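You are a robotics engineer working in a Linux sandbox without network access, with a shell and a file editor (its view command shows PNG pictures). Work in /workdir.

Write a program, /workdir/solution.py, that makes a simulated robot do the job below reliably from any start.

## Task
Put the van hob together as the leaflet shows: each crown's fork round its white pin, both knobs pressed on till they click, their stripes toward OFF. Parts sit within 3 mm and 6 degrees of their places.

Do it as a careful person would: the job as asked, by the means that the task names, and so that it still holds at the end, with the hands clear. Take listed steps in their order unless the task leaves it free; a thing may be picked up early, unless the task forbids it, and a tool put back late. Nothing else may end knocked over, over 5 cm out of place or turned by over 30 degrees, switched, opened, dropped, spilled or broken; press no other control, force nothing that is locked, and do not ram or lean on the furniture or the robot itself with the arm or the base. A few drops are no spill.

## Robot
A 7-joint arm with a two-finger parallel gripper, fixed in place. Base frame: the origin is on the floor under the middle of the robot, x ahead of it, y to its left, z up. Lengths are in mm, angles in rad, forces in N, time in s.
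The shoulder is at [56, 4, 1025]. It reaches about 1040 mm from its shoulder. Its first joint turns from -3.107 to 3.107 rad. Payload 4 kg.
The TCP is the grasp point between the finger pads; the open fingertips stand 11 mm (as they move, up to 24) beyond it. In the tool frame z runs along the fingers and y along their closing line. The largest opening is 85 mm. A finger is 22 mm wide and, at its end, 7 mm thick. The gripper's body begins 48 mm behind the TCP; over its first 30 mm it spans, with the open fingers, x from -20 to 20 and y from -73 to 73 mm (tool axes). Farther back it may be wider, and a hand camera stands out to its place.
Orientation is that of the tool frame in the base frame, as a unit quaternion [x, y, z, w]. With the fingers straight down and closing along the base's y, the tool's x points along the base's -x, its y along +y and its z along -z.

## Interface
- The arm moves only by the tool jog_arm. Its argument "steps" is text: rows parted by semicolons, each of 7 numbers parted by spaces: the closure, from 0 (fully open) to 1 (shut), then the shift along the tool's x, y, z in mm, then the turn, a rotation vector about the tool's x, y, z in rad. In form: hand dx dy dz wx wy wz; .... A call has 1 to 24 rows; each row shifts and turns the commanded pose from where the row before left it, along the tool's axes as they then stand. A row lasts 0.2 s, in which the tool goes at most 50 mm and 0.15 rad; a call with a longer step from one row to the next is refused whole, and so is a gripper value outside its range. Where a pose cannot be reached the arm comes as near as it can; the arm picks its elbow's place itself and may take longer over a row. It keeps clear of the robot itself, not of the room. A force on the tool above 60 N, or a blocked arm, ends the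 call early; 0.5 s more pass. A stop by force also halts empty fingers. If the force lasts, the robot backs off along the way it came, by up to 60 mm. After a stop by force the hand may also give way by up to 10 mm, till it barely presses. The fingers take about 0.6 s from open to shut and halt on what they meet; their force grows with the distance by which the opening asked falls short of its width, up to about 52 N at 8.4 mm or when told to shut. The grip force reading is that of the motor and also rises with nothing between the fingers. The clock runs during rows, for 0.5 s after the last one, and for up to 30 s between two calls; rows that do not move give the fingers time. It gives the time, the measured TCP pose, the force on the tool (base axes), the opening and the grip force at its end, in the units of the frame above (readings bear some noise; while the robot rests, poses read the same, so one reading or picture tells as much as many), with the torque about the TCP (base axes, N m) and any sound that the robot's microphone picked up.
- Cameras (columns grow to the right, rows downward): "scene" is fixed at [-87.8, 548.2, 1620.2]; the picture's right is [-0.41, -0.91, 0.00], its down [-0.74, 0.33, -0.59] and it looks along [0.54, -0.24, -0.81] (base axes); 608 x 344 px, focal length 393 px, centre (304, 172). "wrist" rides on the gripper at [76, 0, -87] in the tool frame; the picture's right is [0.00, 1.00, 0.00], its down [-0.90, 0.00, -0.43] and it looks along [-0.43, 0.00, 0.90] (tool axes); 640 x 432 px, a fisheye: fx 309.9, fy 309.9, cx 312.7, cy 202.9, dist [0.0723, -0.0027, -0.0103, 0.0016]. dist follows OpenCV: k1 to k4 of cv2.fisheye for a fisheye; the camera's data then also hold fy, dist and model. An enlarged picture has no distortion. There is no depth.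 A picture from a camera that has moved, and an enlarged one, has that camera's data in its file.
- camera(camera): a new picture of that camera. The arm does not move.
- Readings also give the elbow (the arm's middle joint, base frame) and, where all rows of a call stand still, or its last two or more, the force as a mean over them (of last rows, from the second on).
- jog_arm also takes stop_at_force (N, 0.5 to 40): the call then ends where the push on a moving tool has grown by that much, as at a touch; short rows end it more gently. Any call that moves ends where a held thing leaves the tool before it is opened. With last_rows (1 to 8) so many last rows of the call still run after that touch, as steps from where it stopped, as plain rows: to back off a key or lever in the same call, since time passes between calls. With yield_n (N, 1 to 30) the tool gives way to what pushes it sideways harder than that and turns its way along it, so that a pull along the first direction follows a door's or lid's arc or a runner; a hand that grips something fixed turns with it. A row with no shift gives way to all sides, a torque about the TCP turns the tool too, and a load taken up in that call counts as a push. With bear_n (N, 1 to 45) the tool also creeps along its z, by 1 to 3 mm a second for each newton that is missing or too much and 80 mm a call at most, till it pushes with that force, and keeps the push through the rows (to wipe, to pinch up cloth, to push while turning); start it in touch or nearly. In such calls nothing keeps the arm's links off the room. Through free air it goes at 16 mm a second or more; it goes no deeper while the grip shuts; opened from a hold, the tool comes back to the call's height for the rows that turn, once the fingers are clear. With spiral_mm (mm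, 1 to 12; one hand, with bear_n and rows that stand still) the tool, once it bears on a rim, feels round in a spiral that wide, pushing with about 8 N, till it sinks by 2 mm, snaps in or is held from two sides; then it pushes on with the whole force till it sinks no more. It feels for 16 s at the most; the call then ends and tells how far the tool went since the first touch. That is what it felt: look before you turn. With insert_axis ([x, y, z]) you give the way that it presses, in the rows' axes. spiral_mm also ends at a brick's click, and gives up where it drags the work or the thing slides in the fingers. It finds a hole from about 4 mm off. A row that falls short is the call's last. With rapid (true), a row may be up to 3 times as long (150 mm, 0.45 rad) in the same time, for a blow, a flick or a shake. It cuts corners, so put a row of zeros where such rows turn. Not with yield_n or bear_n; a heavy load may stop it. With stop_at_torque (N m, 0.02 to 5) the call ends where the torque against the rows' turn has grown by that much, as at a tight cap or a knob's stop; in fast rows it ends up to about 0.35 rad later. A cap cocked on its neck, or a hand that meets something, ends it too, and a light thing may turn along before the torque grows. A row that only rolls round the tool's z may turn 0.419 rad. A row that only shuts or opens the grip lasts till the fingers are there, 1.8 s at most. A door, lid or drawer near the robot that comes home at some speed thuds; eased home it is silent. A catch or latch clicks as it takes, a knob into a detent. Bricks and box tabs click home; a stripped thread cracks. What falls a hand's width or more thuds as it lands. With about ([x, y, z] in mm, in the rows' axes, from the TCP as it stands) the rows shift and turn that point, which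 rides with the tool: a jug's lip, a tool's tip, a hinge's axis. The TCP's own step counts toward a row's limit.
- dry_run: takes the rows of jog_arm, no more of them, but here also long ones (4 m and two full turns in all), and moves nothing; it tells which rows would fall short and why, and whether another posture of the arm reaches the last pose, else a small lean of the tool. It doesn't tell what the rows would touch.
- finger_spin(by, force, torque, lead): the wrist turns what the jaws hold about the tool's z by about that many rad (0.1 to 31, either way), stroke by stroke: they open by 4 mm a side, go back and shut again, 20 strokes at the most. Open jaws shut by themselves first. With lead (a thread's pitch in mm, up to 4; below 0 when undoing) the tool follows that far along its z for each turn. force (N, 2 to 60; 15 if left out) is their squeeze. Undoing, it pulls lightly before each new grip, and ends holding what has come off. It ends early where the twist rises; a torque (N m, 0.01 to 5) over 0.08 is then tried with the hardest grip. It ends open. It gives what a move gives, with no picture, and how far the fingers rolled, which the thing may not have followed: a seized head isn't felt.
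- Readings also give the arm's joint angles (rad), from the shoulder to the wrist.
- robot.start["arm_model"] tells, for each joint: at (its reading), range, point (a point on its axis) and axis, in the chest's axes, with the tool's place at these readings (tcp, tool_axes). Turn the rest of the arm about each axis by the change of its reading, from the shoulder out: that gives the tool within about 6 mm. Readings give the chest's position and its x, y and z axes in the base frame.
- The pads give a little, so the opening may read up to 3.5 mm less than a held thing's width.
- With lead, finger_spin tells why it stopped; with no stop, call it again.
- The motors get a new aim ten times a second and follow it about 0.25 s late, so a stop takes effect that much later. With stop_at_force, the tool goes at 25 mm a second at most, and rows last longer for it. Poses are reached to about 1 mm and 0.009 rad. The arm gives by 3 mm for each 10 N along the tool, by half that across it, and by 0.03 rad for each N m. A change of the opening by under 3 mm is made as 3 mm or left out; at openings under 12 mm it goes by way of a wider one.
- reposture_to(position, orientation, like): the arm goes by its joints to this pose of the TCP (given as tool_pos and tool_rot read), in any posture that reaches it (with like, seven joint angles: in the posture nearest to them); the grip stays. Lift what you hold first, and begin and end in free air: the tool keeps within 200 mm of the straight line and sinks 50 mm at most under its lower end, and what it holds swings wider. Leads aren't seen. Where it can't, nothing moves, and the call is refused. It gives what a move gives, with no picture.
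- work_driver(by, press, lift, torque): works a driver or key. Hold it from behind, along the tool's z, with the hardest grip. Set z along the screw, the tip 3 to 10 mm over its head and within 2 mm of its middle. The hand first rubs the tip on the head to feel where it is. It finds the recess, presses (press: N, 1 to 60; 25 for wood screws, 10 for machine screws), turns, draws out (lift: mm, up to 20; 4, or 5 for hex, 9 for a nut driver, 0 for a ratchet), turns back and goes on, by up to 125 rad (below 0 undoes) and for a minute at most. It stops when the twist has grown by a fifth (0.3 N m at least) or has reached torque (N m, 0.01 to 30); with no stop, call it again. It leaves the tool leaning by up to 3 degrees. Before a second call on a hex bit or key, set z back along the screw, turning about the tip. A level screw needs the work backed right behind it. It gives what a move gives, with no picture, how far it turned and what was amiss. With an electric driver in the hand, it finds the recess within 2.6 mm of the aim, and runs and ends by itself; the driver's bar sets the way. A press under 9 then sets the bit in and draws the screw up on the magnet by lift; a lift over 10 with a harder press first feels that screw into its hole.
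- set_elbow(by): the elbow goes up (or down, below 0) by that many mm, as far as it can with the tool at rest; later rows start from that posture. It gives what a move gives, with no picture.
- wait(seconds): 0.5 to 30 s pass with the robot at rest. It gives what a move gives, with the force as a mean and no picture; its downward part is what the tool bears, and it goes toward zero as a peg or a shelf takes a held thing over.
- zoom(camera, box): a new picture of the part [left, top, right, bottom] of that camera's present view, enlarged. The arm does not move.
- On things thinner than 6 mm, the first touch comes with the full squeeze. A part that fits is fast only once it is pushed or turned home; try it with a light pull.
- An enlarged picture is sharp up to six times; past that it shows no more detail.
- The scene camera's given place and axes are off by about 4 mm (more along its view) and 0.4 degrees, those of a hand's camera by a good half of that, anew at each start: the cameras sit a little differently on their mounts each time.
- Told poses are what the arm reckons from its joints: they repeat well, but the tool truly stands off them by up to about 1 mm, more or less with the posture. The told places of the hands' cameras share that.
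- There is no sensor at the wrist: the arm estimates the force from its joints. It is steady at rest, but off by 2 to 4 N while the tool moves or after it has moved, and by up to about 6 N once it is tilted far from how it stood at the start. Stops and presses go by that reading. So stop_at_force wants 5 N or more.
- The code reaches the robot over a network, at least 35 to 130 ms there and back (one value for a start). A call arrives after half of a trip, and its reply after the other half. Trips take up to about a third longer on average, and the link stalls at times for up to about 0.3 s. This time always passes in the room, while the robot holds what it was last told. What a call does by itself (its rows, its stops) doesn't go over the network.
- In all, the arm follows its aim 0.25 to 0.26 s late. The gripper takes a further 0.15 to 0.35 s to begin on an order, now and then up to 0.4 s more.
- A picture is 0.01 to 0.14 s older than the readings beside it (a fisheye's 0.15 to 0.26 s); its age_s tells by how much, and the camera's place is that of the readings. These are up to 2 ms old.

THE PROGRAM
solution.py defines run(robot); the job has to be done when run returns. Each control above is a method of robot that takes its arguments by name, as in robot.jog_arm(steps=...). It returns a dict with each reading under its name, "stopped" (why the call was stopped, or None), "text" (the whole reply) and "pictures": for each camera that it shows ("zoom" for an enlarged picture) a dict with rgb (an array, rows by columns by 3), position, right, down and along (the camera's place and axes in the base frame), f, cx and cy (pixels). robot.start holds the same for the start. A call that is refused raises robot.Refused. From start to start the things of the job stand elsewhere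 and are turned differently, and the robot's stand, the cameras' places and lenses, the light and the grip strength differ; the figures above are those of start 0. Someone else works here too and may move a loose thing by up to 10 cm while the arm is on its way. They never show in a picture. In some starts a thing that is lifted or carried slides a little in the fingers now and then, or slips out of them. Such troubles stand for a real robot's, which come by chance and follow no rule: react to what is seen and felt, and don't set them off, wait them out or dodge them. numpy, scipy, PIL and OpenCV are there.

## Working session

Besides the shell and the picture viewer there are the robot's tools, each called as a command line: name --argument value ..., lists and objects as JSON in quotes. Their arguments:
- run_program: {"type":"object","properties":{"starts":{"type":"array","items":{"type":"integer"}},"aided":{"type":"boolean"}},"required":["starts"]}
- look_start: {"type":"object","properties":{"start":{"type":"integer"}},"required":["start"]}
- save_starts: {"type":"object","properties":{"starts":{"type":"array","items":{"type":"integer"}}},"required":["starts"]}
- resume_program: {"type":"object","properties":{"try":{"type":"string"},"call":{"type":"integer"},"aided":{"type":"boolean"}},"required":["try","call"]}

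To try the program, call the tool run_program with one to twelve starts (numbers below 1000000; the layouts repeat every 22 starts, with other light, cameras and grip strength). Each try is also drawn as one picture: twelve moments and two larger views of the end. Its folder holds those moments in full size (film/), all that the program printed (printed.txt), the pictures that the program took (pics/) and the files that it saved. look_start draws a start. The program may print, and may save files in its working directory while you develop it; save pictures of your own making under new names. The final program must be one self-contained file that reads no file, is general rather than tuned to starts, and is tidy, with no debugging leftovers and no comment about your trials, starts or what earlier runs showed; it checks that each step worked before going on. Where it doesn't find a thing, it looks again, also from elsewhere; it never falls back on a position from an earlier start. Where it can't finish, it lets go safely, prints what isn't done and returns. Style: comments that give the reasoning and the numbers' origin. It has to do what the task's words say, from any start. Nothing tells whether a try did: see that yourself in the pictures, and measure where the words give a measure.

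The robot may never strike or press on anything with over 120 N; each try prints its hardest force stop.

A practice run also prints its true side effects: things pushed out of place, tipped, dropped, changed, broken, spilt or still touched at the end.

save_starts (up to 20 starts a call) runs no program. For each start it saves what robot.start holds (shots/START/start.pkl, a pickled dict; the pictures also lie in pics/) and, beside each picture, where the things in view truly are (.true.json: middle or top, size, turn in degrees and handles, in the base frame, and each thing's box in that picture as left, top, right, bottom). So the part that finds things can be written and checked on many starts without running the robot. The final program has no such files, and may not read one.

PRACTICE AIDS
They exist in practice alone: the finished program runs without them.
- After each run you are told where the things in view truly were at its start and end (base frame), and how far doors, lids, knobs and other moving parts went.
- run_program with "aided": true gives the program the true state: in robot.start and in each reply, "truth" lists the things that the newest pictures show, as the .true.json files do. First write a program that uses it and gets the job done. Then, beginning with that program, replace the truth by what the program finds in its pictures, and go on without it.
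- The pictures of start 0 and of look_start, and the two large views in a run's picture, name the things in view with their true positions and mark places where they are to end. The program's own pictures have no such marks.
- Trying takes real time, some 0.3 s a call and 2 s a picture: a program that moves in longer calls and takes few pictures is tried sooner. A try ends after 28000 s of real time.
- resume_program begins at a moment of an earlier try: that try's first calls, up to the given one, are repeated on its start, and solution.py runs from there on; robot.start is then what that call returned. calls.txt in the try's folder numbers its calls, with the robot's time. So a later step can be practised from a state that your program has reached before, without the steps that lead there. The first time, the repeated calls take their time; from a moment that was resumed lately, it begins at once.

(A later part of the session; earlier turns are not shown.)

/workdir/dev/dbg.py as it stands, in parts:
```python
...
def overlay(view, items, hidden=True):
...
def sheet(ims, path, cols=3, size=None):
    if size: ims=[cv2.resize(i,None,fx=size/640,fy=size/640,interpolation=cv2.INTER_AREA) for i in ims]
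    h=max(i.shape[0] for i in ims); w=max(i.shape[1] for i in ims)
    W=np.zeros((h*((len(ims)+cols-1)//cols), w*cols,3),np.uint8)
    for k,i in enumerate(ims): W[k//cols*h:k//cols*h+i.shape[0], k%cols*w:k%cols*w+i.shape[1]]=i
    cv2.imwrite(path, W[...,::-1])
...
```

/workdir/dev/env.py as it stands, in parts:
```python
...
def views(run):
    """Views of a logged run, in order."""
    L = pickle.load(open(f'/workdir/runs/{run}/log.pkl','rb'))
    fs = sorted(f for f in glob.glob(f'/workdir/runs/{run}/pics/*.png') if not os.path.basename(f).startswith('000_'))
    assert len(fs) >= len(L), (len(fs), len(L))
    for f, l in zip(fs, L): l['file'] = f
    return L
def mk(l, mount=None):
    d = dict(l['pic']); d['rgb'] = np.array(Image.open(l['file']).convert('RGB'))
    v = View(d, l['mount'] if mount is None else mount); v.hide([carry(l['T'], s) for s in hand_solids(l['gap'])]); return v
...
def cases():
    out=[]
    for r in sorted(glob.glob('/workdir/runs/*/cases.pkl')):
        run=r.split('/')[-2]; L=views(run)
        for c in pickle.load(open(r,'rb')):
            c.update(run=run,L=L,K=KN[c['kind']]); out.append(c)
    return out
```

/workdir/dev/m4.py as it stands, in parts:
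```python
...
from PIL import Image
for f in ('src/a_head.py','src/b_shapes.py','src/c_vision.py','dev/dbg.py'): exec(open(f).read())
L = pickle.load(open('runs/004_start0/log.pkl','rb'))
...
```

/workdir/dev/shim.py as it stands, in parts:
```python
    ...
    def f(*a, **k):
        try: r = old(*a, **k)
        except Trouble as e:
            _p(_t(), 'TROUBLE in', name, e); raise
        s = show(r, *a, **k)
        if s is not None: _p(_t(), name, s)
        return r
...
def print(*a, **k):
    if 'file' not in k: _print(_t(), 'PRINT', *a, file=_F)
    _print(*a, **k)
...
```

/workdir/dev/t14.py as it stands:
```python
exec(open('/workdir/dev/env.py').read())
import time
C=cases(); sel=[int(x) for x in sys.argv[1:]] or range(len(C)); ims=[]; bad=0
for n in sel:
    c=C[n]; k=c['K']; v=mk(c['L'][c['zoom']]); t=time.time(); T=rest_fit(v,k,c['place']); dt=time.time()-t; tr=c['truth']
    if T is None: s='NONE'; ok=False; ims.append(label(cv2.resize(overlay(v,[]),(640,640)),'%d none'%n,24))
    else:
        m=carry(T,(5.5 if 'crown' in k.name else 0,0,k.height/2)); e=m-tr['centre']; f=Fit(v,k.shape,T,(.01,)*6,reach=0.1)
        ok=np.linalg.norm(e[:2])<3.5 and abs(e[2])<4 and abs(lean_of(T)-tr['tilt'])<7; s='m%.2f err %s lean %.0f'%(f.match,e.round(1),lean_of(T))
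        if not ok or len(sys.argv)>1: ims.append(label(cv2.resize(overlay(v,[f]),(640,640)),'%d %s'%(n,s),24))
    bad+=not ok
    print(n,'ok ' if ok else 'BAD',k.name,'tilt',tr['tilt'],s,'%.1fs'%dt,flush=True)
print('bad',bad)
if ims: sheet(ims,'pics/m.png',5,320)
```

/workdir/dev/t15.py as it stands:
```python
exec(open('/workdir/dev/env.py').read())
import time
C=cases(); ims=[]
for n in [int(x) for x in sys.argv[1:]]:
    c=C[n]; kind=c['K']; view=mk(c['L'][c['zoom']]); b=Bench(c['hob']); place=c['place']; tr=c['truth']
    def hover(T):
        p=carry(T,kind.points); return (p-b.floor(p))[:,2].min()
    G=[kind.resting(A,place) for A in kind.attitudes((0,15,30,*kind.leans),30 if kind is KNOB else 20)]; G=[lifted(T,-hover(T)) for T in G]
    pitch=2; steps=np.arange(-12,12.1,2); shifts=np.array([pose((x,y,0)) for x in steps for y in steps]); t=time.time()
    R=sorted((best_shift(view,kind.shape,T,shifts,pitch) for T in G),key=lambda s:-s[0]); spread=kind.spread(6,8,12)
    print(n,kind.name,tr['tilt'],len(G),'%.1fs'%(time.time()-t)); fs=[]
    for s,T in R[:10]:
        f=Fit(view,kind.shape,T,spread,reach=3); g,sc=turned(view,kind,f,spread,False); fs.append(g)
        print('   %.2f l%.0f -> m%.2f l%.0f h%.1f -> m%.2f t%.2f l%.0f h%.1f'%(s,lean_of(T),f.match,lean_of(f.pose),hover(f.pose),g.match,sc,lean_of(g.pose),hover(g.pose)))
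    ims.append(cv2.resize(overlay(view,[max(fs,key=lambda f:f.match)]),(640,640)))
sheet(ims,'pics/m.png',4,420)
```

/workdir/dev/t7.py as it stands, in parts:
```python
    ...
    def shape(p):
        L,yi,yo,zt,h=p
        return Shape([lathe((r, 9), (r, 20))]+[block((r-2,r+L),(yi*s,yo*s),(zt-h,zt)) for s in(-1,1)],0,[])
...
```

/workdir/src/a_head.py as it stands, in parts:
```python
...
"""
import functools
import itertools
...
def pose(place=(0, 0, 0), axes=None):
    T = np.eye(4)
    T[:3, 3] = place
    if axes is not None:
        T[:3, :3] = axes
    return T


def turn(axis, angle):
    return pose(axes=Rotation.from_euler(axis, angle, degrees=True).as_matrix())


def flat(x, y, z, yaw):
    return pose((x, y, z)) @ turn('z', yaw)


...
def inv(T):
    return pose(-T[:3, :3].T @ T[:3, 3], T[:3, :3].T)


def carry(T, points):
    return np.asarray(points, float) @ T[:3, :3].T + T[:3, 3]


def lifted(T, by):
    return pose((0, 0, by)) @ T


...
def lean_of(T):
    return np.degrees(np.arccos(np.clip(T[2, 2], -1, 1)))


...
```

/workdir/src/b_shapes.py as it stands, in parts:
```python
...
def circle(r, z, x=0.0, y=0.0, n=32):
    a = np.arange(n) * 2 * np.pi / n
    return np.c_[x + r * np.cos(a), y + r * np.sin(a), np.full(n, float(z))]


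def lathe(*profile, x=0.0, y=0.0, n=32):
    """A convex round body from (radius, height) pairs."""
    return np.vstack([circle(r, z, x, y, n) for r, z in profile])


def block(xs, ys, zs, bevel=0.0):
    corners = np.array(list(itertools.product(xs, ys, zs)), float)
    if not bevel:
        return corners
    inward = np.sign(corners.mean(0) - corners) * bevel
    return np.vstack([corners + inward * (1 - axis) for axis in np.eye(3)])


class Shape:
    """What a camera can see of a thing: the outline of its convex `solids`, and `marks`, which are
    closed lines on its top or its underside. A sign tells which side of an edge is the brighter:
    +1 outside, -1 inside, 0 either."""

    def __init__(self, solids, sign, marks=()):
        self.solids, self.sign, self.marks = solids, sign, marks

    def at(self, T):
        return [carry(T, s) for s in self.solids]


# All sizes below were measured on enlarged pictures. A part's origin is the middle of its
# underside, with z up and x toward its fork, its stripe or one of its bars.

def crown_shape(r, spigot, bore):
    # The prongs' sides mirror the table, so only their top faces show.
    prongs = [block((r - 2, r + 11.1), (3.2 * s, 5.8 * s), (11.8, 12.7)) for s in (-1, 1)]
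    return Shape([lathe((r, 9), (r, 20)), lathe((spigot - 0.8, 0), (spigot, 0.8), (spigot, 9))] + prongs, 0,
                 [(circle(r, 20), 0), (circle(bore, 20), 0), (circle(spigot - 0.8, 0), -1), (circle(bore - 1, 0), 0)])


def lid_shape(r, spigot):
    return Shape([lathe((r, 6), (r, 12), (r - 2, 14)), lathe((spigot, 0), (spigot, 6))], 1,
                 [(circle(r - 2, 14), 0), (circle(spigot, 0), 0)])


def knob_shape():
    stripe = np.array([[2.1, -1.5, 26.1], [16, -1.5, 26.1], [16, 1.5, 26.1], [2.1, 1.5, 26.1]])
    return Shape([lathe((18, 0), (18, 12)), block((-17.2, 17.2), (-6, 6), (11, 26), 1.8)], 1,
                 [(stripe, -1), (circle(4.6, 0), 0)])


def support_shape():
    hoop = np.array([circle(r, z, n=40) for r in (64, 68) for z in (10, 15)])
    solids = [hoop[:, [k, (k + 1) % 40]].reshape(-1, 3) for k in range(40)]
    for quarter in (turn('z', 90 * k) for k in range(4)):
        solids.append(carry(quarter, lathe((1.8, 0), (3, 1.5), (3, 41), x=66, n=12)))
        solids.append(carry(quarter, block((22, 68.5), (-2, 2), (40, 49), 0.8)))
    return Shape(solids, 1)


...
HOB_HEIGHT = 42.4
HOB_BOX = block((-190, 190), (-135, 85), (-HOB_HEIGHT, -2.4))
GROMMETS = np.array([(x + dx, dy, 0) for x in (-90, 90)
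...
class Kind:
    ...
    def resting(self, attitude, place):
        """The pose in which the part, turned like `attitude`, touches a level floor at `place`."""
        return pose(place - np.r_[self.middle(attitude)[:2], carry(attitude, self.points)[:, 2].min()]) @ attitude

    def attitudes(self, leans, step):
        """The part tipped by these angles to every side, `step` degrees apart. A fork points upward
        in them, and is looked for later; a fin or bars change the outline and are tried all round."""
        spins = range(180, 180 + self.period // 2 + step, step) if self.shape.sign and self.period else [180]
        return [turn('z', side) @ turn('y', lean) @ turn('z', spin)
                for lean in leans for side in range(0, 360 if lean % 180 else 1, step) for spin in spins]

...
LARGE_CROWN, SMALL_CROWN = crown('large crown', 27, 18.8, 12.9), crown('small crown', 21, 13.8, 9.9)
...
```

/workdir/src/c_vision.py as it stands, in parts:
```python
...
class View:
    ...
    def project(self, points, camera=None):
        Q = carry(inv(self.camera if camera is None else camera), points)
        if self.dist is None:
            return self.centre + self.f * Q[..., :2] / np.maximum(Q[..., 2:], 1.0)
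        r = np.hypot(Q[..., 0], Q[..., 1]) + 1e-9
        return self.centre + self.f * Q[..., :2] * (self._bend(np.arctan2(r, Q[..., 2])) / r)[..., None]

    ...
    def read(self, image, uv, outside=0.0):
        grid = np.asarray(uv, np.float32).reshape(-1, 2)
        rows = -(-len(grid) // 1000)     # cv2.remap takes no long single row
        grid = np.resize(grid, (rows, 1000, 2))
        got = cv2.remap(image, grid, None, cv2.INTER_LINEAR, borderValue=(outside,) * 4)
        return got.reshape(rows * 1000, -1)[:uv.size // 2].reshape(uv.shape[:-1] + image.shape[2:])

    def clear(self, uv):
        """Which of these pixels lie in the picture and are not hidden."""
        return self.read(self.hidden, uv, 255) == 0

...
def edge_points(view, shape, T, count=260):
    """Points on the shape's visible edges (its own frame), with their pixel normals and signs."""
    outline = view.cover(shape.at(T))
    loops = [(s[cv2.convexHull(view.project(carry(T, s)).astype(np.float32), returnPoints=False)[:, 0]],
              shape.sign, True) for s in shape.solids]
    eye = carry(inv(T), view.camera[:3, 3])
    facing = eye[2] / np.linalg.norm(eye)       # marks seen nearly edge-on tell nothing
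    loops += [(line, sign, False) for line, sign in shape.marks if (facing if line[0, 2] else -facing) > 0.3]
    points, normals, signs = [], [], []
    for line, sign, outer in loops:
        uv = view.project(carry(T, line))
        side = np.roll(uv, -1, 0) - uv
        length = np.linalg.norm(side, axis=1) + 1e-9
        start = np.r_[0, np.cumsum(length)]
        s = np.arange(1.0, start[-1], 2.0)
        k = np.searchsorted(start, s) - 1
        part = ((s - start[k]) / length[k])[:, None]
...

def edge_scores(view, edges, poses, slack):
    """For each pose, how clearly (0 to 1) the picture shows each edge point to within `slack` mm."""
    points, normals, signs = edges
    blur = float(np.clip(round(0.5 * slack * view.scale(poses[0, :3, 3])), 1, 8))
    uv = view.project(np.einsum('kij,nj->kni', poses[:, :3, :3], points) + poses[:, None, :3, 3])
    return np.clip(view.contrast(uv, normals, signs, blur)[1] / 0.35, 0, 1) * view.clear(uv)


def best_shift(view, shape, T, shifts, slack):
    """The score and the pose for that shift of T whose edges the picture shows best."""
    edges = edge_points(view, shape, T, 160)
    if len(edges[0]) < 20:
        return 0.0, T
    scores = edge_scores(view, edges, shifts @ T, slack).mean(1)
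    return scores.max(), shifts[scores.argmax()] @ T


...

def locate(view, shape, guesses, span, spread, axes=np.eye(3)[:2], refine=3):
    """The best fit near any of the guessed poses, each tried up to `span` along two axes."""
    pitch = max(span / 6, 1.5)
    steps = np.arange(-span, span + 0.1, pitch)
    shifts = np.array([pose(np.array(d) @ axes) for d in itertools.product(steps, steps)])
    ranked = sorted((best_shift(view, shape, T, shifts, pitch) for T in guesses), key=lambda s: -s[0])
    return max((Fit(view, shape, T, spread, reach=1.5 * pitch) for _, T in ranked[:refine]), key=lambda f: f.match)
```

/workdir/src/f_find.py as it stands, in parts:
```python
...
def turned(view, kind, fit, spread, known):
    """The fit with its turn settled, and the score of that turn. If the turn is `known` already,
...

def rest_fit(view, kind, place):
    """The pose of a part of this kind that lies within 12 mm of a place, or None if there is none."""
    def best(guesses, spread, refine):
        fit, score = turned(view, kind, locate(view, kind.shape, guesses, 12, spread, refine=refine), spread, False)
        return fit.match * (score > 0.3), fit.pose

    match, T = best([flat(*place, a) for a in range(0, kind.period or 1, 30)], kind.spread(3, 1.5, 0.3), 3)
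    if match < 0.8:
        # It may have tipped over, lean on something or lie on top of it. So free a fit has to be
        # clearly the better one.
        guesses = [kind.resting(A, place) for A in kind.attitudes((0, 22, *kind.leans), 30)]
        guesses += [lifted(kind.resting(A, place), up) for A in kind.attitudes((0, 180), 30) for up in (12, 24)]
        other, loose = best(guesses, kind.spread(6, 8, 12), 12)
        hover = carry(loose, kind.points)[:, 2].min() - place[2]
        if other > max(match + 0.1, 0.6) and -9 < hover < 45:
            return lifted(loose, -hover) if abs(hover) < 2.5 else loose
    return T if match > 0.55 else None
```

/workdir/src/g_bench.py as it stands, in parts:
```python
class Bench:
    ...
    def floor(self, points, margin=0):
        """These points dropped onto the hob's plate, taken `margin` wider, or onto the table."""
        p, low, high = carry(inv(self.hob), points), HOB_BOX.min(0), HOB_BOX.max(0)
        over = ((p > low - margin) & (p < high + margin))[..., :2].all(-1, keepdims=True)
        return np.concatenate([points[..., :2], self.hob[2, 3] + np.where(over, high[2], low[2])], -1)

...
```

View /workdir/pics/m.png

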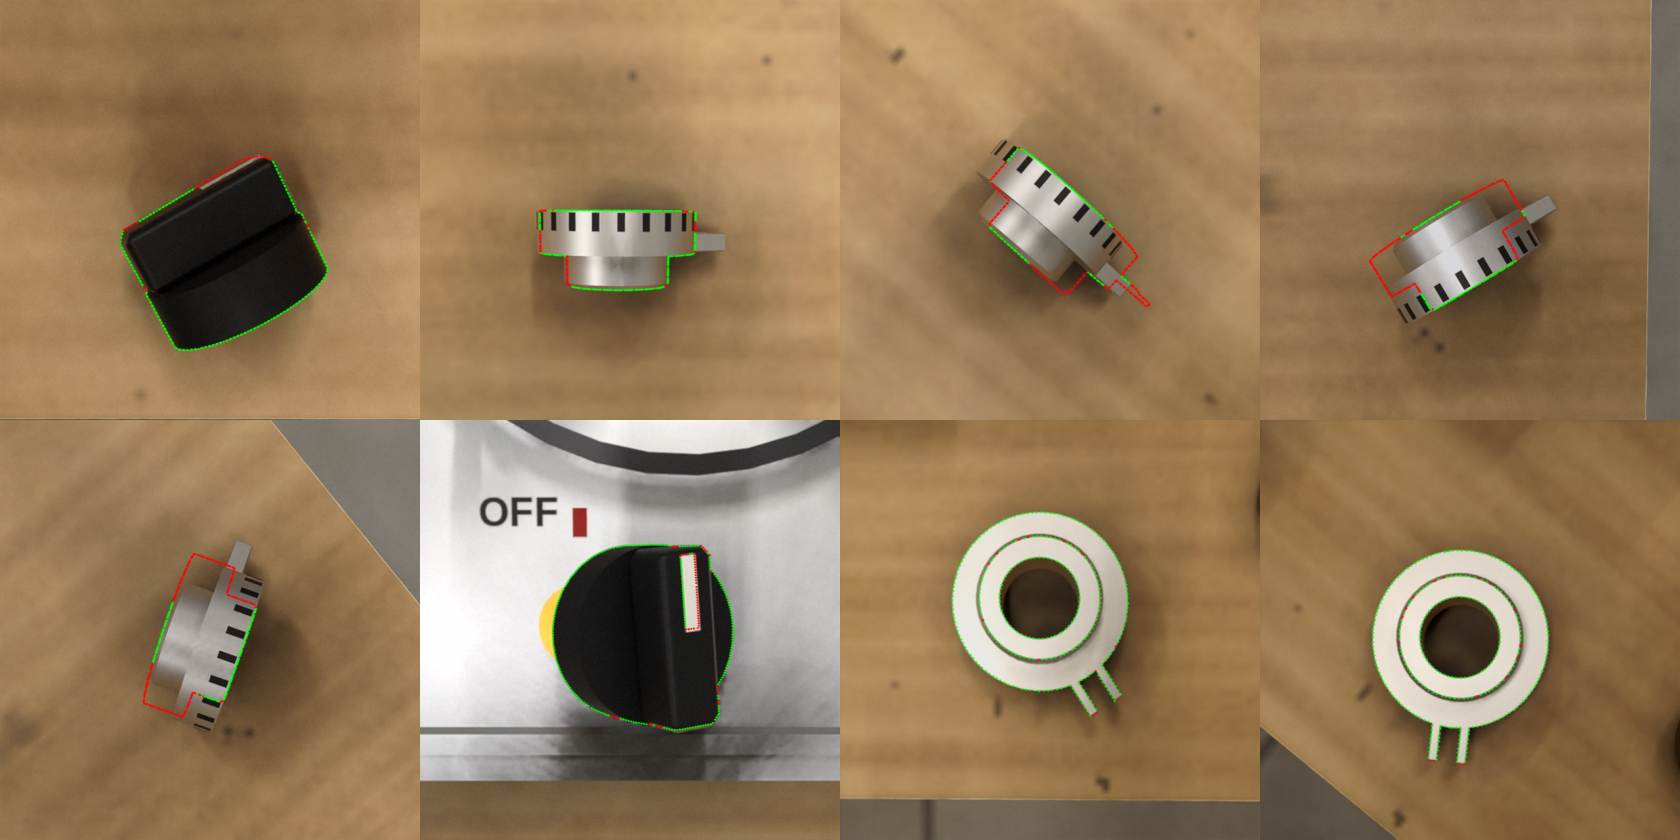

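```bash
cd /workdir && python3 - <<'E'
p='src/c_vision.py'; s=open(p).read()
s=s.replace('''def edge_scores(view, edges, poses, slack):
    """For each pose, how clearly (0 to 1) the picture shows each edge point to within `slack` mm."""''','''def edge_scores(view, edges, poses, slack, full=0.35):
    """For each pose, how clearly (0 to 1) the picture shows each edge point to within `slack` mm.
    A step of the share `full` of the brightness counts fully."""''')
s=s.replace("blur)[1] / 0.35, 0, 1)","blur)[1] / full, 0, 1)")
s=s.replace("    scores = edge_scores(view, edges, shifts @ T, slack).mean(1)\n","    scores = edge_scores(view, edges, shifts @ T, slack, 0.35 if shape.sign else FULL).mean(1)\n")
open(p,'w').write(s)
E
for F in 0.15 0.08; do sed -i "s/else [A-Z0-9.]*).mean(1)/else $F).mean(1)/" src/c_vision.py; python3 dev/t15.py 12 13 14 15 0 44 | awk '/^[0-9]/{n=0} n++<4'; done
```

```text
12 small crown 90 56 0.6s
   0.64 l90 -> m0.79 l90 h-1.9 -> m0.81 t0.43 l90 h-3.9
   0.56 l90 -> m0.29 l90 h10.6 -> m0.30 t0.40 l90 h-0.5
   0.54 l90 -> m0.27 l90 h-1.9 -> m0.30 t0.36 l91 h-4.0
13 small crown 90 56 0.6s
   0.73 l90 -> m0.66 l90 h-1.5 -> m0.67 t0.33 l91 h-14.4
   0.54 l90 -> m0.37 l89 h-2.3 -> m0.35 t0.26 l89 h-13.8
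   0.47 l90 -> m0.08 l91 h-2.3 -> m0.10 t0.14 l92 h-2.9
14 small crown 90 56 0.5s
   0.59 l90 -> m0.39 l91 h0.8 -> m0.38 t0.34 l91 h-11.0
   0.57 l90 -> m0.32 l86 h2.3 -> m0.40 t0.15 l90 h-3.2
   0.47 l90 -> m0.12 l89 h-1.7 -> m0.11 t0.14 l90 h-3.9
15 small crown 90 56 0.6s
   0.58 l90 -> m0.55 l90 h-12.1 -> m0.52 t0.18 l91 h-13.4
   0.57 l90 -> m0.32 l86 h1.8 -> m0.40 t0.18 l90 h-14.2
   0.48 l90 -> m0.21 l90 h1.7 -> m0.23 t0.36 l91 h4.7
0 small crown 0 56 0.5s
   0.52 l90 -> m0.18 l91 h0.1 -> m0.18 t0.17 l91 h-8.6
   0.50 l90 -> m0.17 l88 h0.5 -> m0.15 t0.24 l88 h-9.2
   0.50 l90 -> m0.14 l90 h1.4 -> m0.13 t0.16 l90 h3.0
44 small crown 0 56 0.5s
   0.39 l15 -> m0.41 l7 h1.9 -> m0.49 t0.68 l6 h1.9
   0.39 l15 -> m0.38 l7 h1.8 -> m0.49 t0.68 l5 h1.8
   0.39 l15 -> m0.39 l9 h1.3 -> m0.46 t0.52 l9 h1.6
12 small crown 90 56 0.5s
   0.70 l90 -> m0.79 l90 h-1.9 -> m0.81 t0.43 l90 h-3.9
   0.66 l90 -> m0.29 l90 h10.6 -> m0.30 t0.40 l90 h-0.5
   0.66 l90 -> m0.27 l90 h-1.9 -> m0.30 t0.36 l91 h-4.0
13 small crown 90 56 0.5s
   0.81 l90 -> m0.66 l90 h-1.5 -> m0.67 t0.33 l91 h-14.4
   0.66 l90 -> m0.40 l90 h-1.8 -> m0.35 t0.27 l90 h-2.3
   0.58 l90 -> m0.08 l92 h-0.2 -> m0.09 t0.17 l91 h-2.4
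14 small crown 90 56 0.6s
   0.69 l90 -> m0.44 l90 h-4.3 -> m0.45 t0.18 l90 h-17.4
   0.67 l90 -> m0.32 l86 h2.3 -> m0.40 t0.15 l90 h-3.2
   0.61 l90 -> m0.12 l89 h-1.7 -> m0.11 t0.14 l90 h-3.9
15 small crown 90 56 0.6s
   0.66 l90 -> m0.32 l86 h1.8 -> m0.40 t0.18 l90 h-14.2
   0.66 l90 -> m0.55 l90 h-12.1 -> m0.52 t0.18 l91 h-13.4
   0.63 l90 -> m0.09 l90 h0.8 -> m0.08 t0.07 l89 h1.1
0 small crown 0 56 0.6s
   0.63 l90 -> m0.18 l91 h0.1 -> m0.18 t0.17 l91 h-8.6
   0.62 l90 -> m0.17 l91 h5.3 -> m0.24 t0.09 l91 h-4.8
   0.60 l90 -> m0.14 l90 h1.4 -> m0.13 t0.16 l90 h3.0
44 small crown 0 56 0.6s
   0.49 l15 -> m0.39 l9 h1.3 -> m0.46 t0.52 l9 h1.6
   0.49 l15 -> m0.38 l7 h1.8 -> m0.49 t0.68 l5 h1.8
   0.48 l15 -> m0.41 l7 h1.9 -> m0.49 t0.68 l6 h1.9
```

```bash
cd /workdir && cat > dev/t16.py <<'E'
exec(open('/workdir/dev/env.py').read())
rows=[]
for kind,r in ((LARGE_CROWN,27),(SMALL_CROWN,21)):
    A=np.radians(np.arange(-180,180,0.25)); Z=np.arange(21,8,-0.125); acc=np.zeros((len(Z),len(A))); W=np.zeros_like(acc)+1e-6
    for run in sorted(glob.glob('runs/009_start*')):
        for l in views(run[5:]):
            if l['kind']==kind.name and l['up'] in('see_held','take','sits') and l.get('fits') and l['fits'][-1][3]>0.7:
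                v=mk(l); T=l['fits'][-1][2]; e=carry(inv(T),v.camera[:3,3]); f=(np.cos(A)*e[0]+np.sin(A)*e[1]-r)/np.linalg.norm(e)
                P=np.dstack([r*np.cos(A)+0*Z[:,None],r*np.sin(A)+0*Z[:,None],Z[:,None]+0*A]); uv=v.project(carry(T,P))
                w=np.clip(f-0.2,0,1)**2*v.clear(uv); acc+=w*v.read(v.rgb,uv).mean(-1); W+=w
    im=acc/W; rows.append(np.dstack([im]*3).clip(0,255).astype(np.uint8))
    s=im[(Z>16)&(Z<18.5)].mean(0); ok=W[30]>0.01; s=(s-s[ok].mean())*ok
    F=[(abs((s*np.exp(-1j*n*A)).sum()),n,np.degrees(np.angle(-(s*np.exp(1j*n*A)).sum()))/n) for n in range(12,40)]; print(kind.name,max(F))
sheet(rows,'pics/m.png',1)
E
python3 dev/t16.py
```

```text
large crown (np.float64(nan), 12, np.float64(nan))
small crown (np.float64(7045.6792663316955), 21, np.float64(4.902663220762329))/workdir/dev/t16.py:12: RuntimeWarning: Mean of empty slice.
  s=im[(Z>16)&(Z<18.5)].mean(0); ok=W[30]>0.01; s=(s-s[ok].mean())*ok
numpy/_core/_methods.py:144: RuntimeWarning: invalid value encountered in scalar divide
  ret = ret.dtype.type(ret / rcount)
```

View /workdir/pics/m.png

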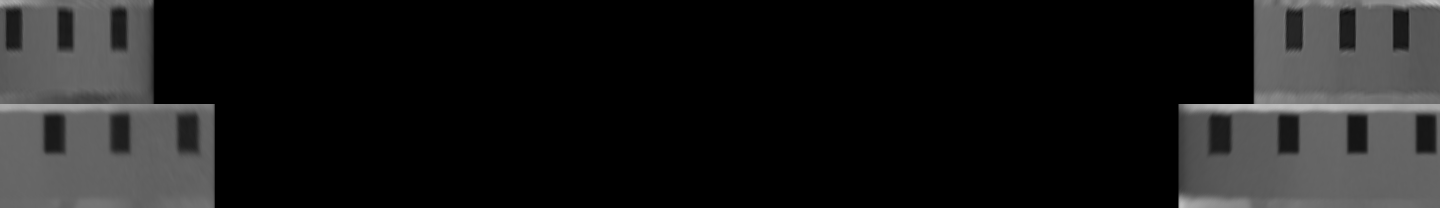

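```bash
cd /workdir && python3 - <<'E'
p='src/b_shapes.py'; s=open(p).read()
old=s[s.index('class Shape:'):s.index('def support_shape')]
new='''class Shape:
    """What a camera can see of a thing: the outline of its convex `solids`, and `marks` on its faces.
    A sign tells which side of an edge is the brighter: +1 outside, -1 inside, 0 either."""

    def __init__(self, solids, sign, marks=()):
        self.solids, self.sign, self.marks = solids, sign, marks

    def at(self, T):
        return [carry(T, s) for s in self.solids]


# A closed line that counts when it is seen from within `cone` degrees of the way it is facing.
Mark = collections.namedtuple('Mark', 'line sign facing cone', defaults=[72])
UP, DOWN = (0, 0, 1), (0, 0, -1)


# All sizes below were measured on enlarged pictures. A part's origin is the middle of its
# underside, with z up and x toward its fork, its stripe or one of its bars.

def crown_shape(r, spigot, bore):
    # The prongs' sides mirror the table, so only their top faces show.
    prongs = [block((r - 2, r + 11.1), (3.2 * s, 5.8 * s), (11.8, 12.7)) for s in (-1, 1)]
    # The rim has as many flame slots as its radius has millimetres.
    slot = [(r, -0.9, 14.8), (r, 0.9, 14.8), (r, 0.9, 19.6), (r, -0.9, 19.6)]
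    slots = [Mark(carry(T, slot), 1, T[:3, 0], 45) for T in (turn('z', 90 + 360 * k / r) for k in range(r))]
    return Shape([lathe((r, 9), (r, 20)), lathe((spigot - 0.8, 0), (spigot, 0.8), (spigot, 9))] + prongs, 0,
                 [Mark(circle(r, 20), 0, UP), Mark(circle(bore, 20), 0, UP),
                  Mark(circle(spigot - 0.8, 0), -1, DOWN), Mark(circle(bore - 1, 0), 0, DOWN)] + slots)


def lid_shape(r, spigot):
    return Shape([lathe((r, 6), (r, 12), (r - 2, 14)), lathe((spigot, 0), (spigot, 6))], 1,
                 [Mark(circle(r - 2, 14), 0, UP), Mark(circle(spigot, 0), 0, DOWN)])


def knob_shape():
    stripe = np.array([[2.1, -1.5, 26.1], [16, -1.5, 26.1], [16, 1.5, 26.1], [2.1, 1.5, 26.1]])
    return Shape([lathe((18, 0), (18, 12)), block((-17.2, 17.2), (-6, 6), (11, 26), 1.8)], 1,
                 [Mark(stripe, -1, UP), Mark(circle(4.6, 0), 0, DOWN)])


'''
s=s.replace(old,new)
s=s.replace("if self.shape.sign and self.period else [180]","if self.shape.sign and self.period else [175, 180, 185] if self.period else [0]")
open(p,'w').write(s)
p='src/a_head.py'; s=open(p).read(); s=s.replace("import functools","import collections\nimport functools"); open(p,'w').write(s)
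p='src/c_vision.py'; s=open(p).read()
a=s.index("    eye = carry(inv(T), view.camera[:3, 3])"); b=s.index("    points, normals, signs = [], [], []")
s=s[:a]+"""    eye = carry(inv(T), view.camera[:3, 3])
    loops += [(mark.line, mark.sign, False) for mark in shape.marks
              if eye @ mark.facing > np.linalg.norm(eye) * np.cos(np.radians(mark.cone))]
"""+s[b:]
s=s.replace('''def edge_scores(view, edges, poses, slack, full=0.35):
    """For each pose, how clearly (0 to 1) the picture shows each edge point to within `slack` mm.
    A step of the share `full` of the brightness counts fully."""''','''def edge_scores(view, edges, poses, slack):
    """For each pose, how clearly (0 to 1) the picture shows each edge point to within `slack` mm."""''')
s=s.replace("blur)[1] / full, 0, 1)","blur)[1] / 0.35, 0, 1)")
import re
s=re.sub(r"slack, 0.35 if shape.sign else [0-9.]*\)","slack)",s)
open(p,'w').write(s)
E
python3 dev/t15.py 12 13 14 15  | awk '/^[0-9]/{n=0} n++<6'
```

```text
12 small crown 90 168 1.7s
   0.49 l90 -> m0.82 l90 h-0.6 -> m0.81 t0.78 l90 h-0.6
   0.46 l90 -> m0.87 l90 h0.5 -> m0.87 t0.74 l90 h0.5
   0.40 l90 -> m0.85 l90 h0.1 -> m0.85 t0.75 l90 h-11.4
   0.33 l90 -> m0.73 l91 h-1.1 -> m0.65 t0.68 l91 h-1.9
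   0.32 l90 -> m0.17 l88 h2.4 -> m0.19 t0.36 l89 h5.0
13 small crown 90 168 1.5s
   0.55 l90 -> m0.45 l89 h3.5 -> m0.39 t0.43 l89 h4.2
   0.41 l90 -> m0.36 l89 h-0.8 -> m0.40 t0.34 l89 h-0.4
   0.40 l90 -> m0.50 l90 h-1.0 -> m0.43 t0.47 l90 h0.7
   0.31 l90 -> m0.32 l88 h1.9 -> m0.25 t0.31 l88 h2.7
   0.30 l90 -> m0.30 l92 h-5.6 -> m0.27 t0.12 l93 h-7.0
14 small crown 90 168 1.5s
   0.45 l90 -> m0.49 l84 h0.1 -> m0.48 t0.83 l84 h-0.1
   0.41 l90 -> m0.45 l89 h-9.1 -> m0.42 t0.46 l89 h-10.4
   0.38 l90 -> m0.56 l89 h-10.2 -> m0.55 t0.54 l89 h-11.2
   0.33 l90 -> m0.25 l90 h-3.3 -> m0.24 t0.12 l90 h-3.5
   0.32 l90 -> m0.27 l90 h-2.8 -> m0.25 t0.11 l90 h-5.1
15 small crown 90 168 1.6s
   0.46 l90 -> m0.48 l84 h-1.4 -> m0.47 t0.83 l84 h-1.4
   0.46 l90 -> m0.46 l89 h-8.6 -> m0.46 t0.52 l89 h-8.9
   0.41 l90 -> m0.47 l89 h-8.8 -> m0.46 t0.54 l89 h-8.8
   0.31 l90 -> m0.22 l86 h1.7 -> m0.20 t0.07 l86 h1.9
   0.31 l90 -> m0.37 l85 h-0.9 -> m0.39 t0.79 l84 h-1.7
```

View /workdir/pics/m.png

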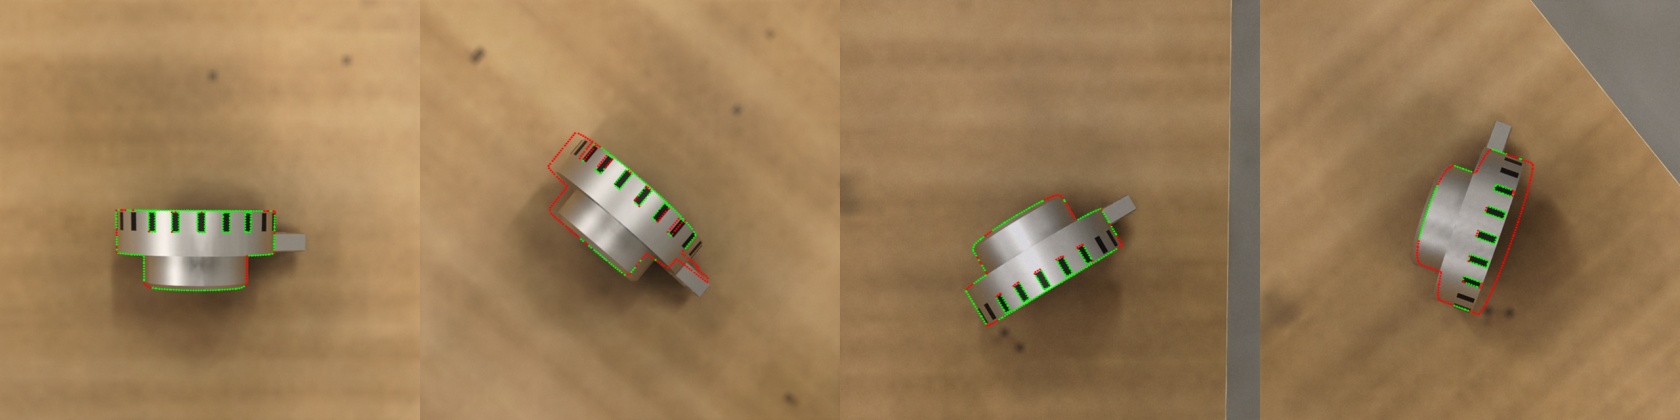

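```bash
cd /workdir && python3 - <<'E'
p='src/f_find.py'; s=open(p).read()
a=s.index("def rest_fit")
s=s[:a]+'''def rest_fit(view, kind, place, floor):
    """The pose of a part of this kind that lies within 12 mm of a place, or None if there is none."""
    def hover(T):
        points = carry(T, kind.points)
        return (points - floor(points))[:, 2].min()

    def worth(fit):
        # A part may lie on top of something, but not in the floor; the floor's height is good to 2 mm.
        return fit.match - max(0.05 * (-2 - hover(fit.pose)), 0.004 * hover(fit.pose), 0)

    spread = kind.spread(3, 1.5, 0.3)
    guesses = [flat(*place, a) for a in range(0, kind.period or 1, 30)]
    upright, score = turned(view, kind, locate(view, kind.shape, guesses, 12, spread), spread, False)
    best = worth(upright) * (score > 0.3)
    if best < 0.9:
        # It may have tipped over, lean on something or lie on top of it.
        spread = kind.spread(6, 8, 12)
        guesses = [lifted(T, up - hover(T)) for leans, up in (((15, 30, *kind.leans), 0), ((0, 180), 12), ((0,), 24))
                   for T in (kind.resting(A, place) for A in kind.attitudes(leans))]
        fit = locate(view, kind.shape, guesses, 12, spread, refine=12, worth=worth)
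        middle = pose((0, 0, kind.height / 2))
        wobbles = [middle @ turn(axis, a) @ inv(middle) for axis in 'xyz' for a in (-7, 7)]
        for _ in range(4):
            guesses = list(fit.pose @ wobbles) + [lifted(fit.pose, -hover(fit.pose))]
            fit = max(fit, locate(view, kind.shape, guesses, 8, spread, refine=7, worth=worth), key=worth)
        again, score = turned(view, kind, fit, spread, False)
        if lean_of(fit.pose) < 60 or worth(again) > worth(fit):
            fit = again
        # So free a fit has to be clearly the better one. An overturned part may not show its turn.
        if worth(fit) > max(best + 0.1, 0.55) and (score > 0.3 or lean_of(fit.pose) > 60):
            # One picture tells the distance poorly, so a part that nearly touches the floor does.
            sight, gap = kind.middle(fit.pose) - view.camera[:3, 3], hover(fit.pose)
            return pose(-sight / sight[2] * gap * (gap < 4)) @ fit.pose
    return upright.pose if best > 0.5 else None
'''
open(p,'w').write(s)
p='src/c_vision.py'; s=open(p).read()
s=s.replace("axes=np.eye(3)[:2], refine=3):","axes=np.eye(3)[:2], refine=3, worth=lambda fit: fit.match):").replace("ranked[:refine]), key=lambda f: f.match)","ranked[:refine]), key=worth)")
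open(p,'w').write(s)
p='src/b_shapes.py'; s=open(p).read()
s=s.replace("def attitudes(self, leans, step):","def attitudes(self, leans, step=30):")
open(p,'w').write(s)
E
sed -i "s/rest_fit(v,k,c\['place'\])/rest_fit(v,k,c['place'],Bench(c['hob']).floor)/" dev/t14.py; python3 dev/t14.py | grep -v "^[0-9]* ok .*tilt 0 m0.[89]"
```

```text
0 ok  small crown tilt 0 m0.57 err [0.6 0.5 0.9] lean 0 2.5s
2 ok  small lid tilt 180 m0.78 err [ 0.4 -0.2  2.8] lean 174 1.2s
3 ok  small lid tilt 180 m0.66 err [-0.1 -0.2  2.8] lean 174 1.2s
4 ok  pan support tilt 0 m0.79 err [-0.2  0.1  0.7] lean 0 4.1s
6 ok  pan support tilt 20 m0.72 err [-0.3  0.   1.1] lean 19 4.1s
7 ok  pan support tilt 20 m0.61 err [-0.3 -0.2  1.2] lean 20 4.1s
8 ok  knob tilt 90 m0.74 err [-0.2  0.3  2. ] lean 91 4.5s
9 ok  knob tilt 90 m0.58 err [-0.3 -0.1  2.4] lean 89 4.7s
10 ok  knob tilt 90 m0.82 err [0.1 0.1 2.1] lean 90 4.8s
11 ok  knob tilt 90 m0.72 err [0.3 0.2 2.1] lean 91 4.4s
12 BAD small crown tilt 90 m0.84 err [-2.9  2.1 10.1] lean 91 2.3s
13 BAD small crown tilt 90 m0.76 err [-2.7  2.1 10. ] lean 90 2.4s
14 BAD small crown tilt 90 m0.83 err [-4.5  2.6 10. ] lean 90 2.7s
15 BAD small crown tilt 90 m0.79 err [-4.5  2.9 10.1] lean 90 2.7s
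16 ok  large lid tilt 0 m1.00 err [-1.   1.   1.4] lean 0 1.2s
17 ok  large lid tilt 0 m1.00 err [-0.7  0.6  1.5] lean 1 1.3s
18 ok  small lid tilt 180 m0.56 err [-0.2  1.   3.5] lean 174 1.3s
19 ok  small lid tilt 180 m0.57 err [-0.2  0.5  3.5] lean 174 1.2s
20 ok  pan support tilt 0 m0.72 err [-0.8  1.1  1.5] lean 0 3.5s
21 ok  pan support tilt 0 m0.79 err [-0.8  1.1  1.6] lean 0 3.6s
22 ok  pan support tilt 1 m0.32 err [-0.5  1.7 -0.8] lean 1 4.0s
23 ok  pan support tilt 1 m0.30 err [-0.7  1.9 -1. ] lean 1 4.2s
24 ok  knob tilt 180 m0.91 err [-0.4  0.9  1.8] lean 178 4.8s
25 ok  knob tilt 180 m0.87 err [-0.   1.2  1.5] lean 180 4.7s
26 ok  knob tilt 90 m0.65 err [0.1 0.5 2.8] lean 91 4.8s
27 ok  knob tilt 90 m0.83 err [-0.2  0.5  2.8] lean 91 4.6s
28 ok  pan support tilt 0 m0.65 err [ 0.7 -0.2  0.8] lean 0 4.2s
29 ok  pan support tilt 0 m0.70 err [ 0.4 -0.2  0.7] lean 0 4.2s
30 ok  pan support tilt 3 m0.29 err [ 0.8 -0.4 -1.2] lean 3 4.2s
31 ok  pan support tilt 3 m0.26 err [ 0.8 -0.1 -1.2] lean 3 4.2s
32 ok  knob tilt 131 m0.94 err [0.1 0.2 1. ] lean 131 4.8s
33 ok  knob tilt 131 m0.90 err [0.2 0.2 0.9] lean 131 4.3s
34 ok  pan support tilt 27 m0.78 err [-1.1 -1.7  1.8] lean 27 3.8s
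35 ok  pan support tilt 27 m0.76 err [-0.8 -1.7  1.7] lean 27 4.2s
36 ok  pan support tilt 7 m0.29 err [-0.5 -0.2 -0.4] lean 7 4.1s
37 ok  pan support tilt 7 m0.49 err [-0.4 -0.3  0. ] lean 7 4.0s
38 ok  knob tilt 90 m0.77 err [-0.1 -0.9  3. ] lean 91 4.5s
39 ok  knob tilt 90 m0.92 err [-0.6 -1.4  3. ] lean 91 3.8s
40 ok  knob tilt 28 m0.79 err [-1.4 -0.3 -0.2] lean 27 3.8s
41 ok  knob tilt 28 m0.72 err [-1.1 -0.3 -0.2] lean 28 4.0s
42 ok  large crown tilt 0 m0.71 err [0.3 1.3 1.9] lean 0 2.2s
43 ok  large crown tilt 0 m0.77 err [-0.1  1.1  1.9] lean 0 2.4s
44 ok  small crown tilt 0 m0.57 err [0.1 1.6 0.6] lean 0 2.5s
45 ok  small crown tilt 0 m0.74 err [-0.2  1.3  0.9] lean 0 2.6s
46 BAD large lid tilt 180 NONE 1.2s
47 ok  large lid tilt 180 m0.28 err [0.1 0.7 3.4] lean 175 1.2s
49 ok  large lid tilt 0 m1.00 err [ 0.7 -1.3 -0. ] lean 0 0.0s
50 ok  small lid tilt 9 m0.71 err [ 0.6 -1.7 -1.9] lean 8 1.2s
51 ok  small lid tilt 9 m0.76 err [ 0.6 -1.4 -1.8] lean 9 1.2s
52 BAD pan support tilt 26 m0.20 err [ 0.3 -1.7 -4.1] lean 26 4.3s
53 BAD pan support tilt 26 m0.18 err [ 0.1 -1.3 -4.2] lean 26 4.4s
54 ok  pan support tilt 20 m0.38 err [ 1.1 -1.3 -1.9] lean 21 4.3s
55 ok  pan support tilt 20 m0.46 err [ 0.8 -1.4 -1.9] lean 21 4.3s
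60 ok  large crown tilt 180 m0.96 err [-0.1  0.1  1.6] lean 180 2.5s
61 ok  large crown tilt 180 m0.98 err [ 0.  -0.1  1.5] lean 180 2.7s
66 ok  pan support tilt 0 m0.78 err [-0.1 -0.6  0.5] lean 0 4.3s
bad 7
```

```bash
cd /workdir && sed -i 's/HOB_BOX = block((-190, 190), (-135, 85), (-HOB_HEIGHT, -2.4))/HOB_BOX = block((-190, 190), (-135, 85), (-HOB_HEIGHT, -0.5))/' src/b_shapes.py && cat > dev/t17.py <<'E'
exec(open('/workdir/dev/env.py').read())
C=cases(); ims=[]
for n in (2,3,18,19,46,47):
    c=C[n]; k=c['K']; v=mk(c['L'][c['zoom']]); r=k.radius
    T=pose((*c['truth']['centre'][:2],c['hob'][2,3]-HOB_HEIGHT+14))@turn('x',180)
    f=locate(v,Shape(k.shape.solids,1),[T],4,(3,3,.01,.01,.01,.01)); T=f.pose
    prof=[]; R=np.arange(4,14,0.1)
    for z in (0,):
        P=np.array([v.read(v.rgb,v.project(carry(T,circle(x,z,n=90)))).mean(-1) for x in R])
    print(n,k.name,'outline m%.2f'%f.match, 'darkest radius by azimuth',R[gaussian_filter1d(P,3,axis=1,mode='wrap').argmin(0)][::10])
    im=np.clip(v.rgb*3,0,255); v2=mk(c['L'][c['zoom']]); v2.rgb=im; o=overlay(v2,[(k.shape,T)]); u=v.project(k.middle(T)).astype(int)
    ims.append(cv2.resize(o[max(u[1]-190,0):u[1]+190,max(u[0]-190,0):u[0]+190],(640,640)))
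sheet(ims,'pics/m.png',3,500)
E
python3 dev/t17.py
```

```text
2 small lid outline m0.90 darkest radius by azimuth [7.4 7.4 7.5 7.5 8.3 8.1 8.1 8.  7.5]
3 small lid outline m1.00 darkest radius by azimuth [7.9 7.9 7.9 8.5 8.6 8.5 8.1 8.1 8. ]
18 small lid outline m0.90 darkest radius by azimuth [7.4 7.5 8.4 8.4 7.5 8.1 8.  7.7 8. ]
19 small lid outline m0.75 darkest radius by azimuth [7.5 7.5 7.5 7.5 7.5 8.1 8.  7.4 7.4]
46 large lid outline m0.99 darkest radius by azimuth [10.8 10.8 10.8 10.8 11.  11.8 11.6 11.7 11.4]
47 large lid outline m1.00 darkest radius by azimuth [10.6 10.5 10.7 10.6 10.6 10.7 10.5 10.8 10.8]
```

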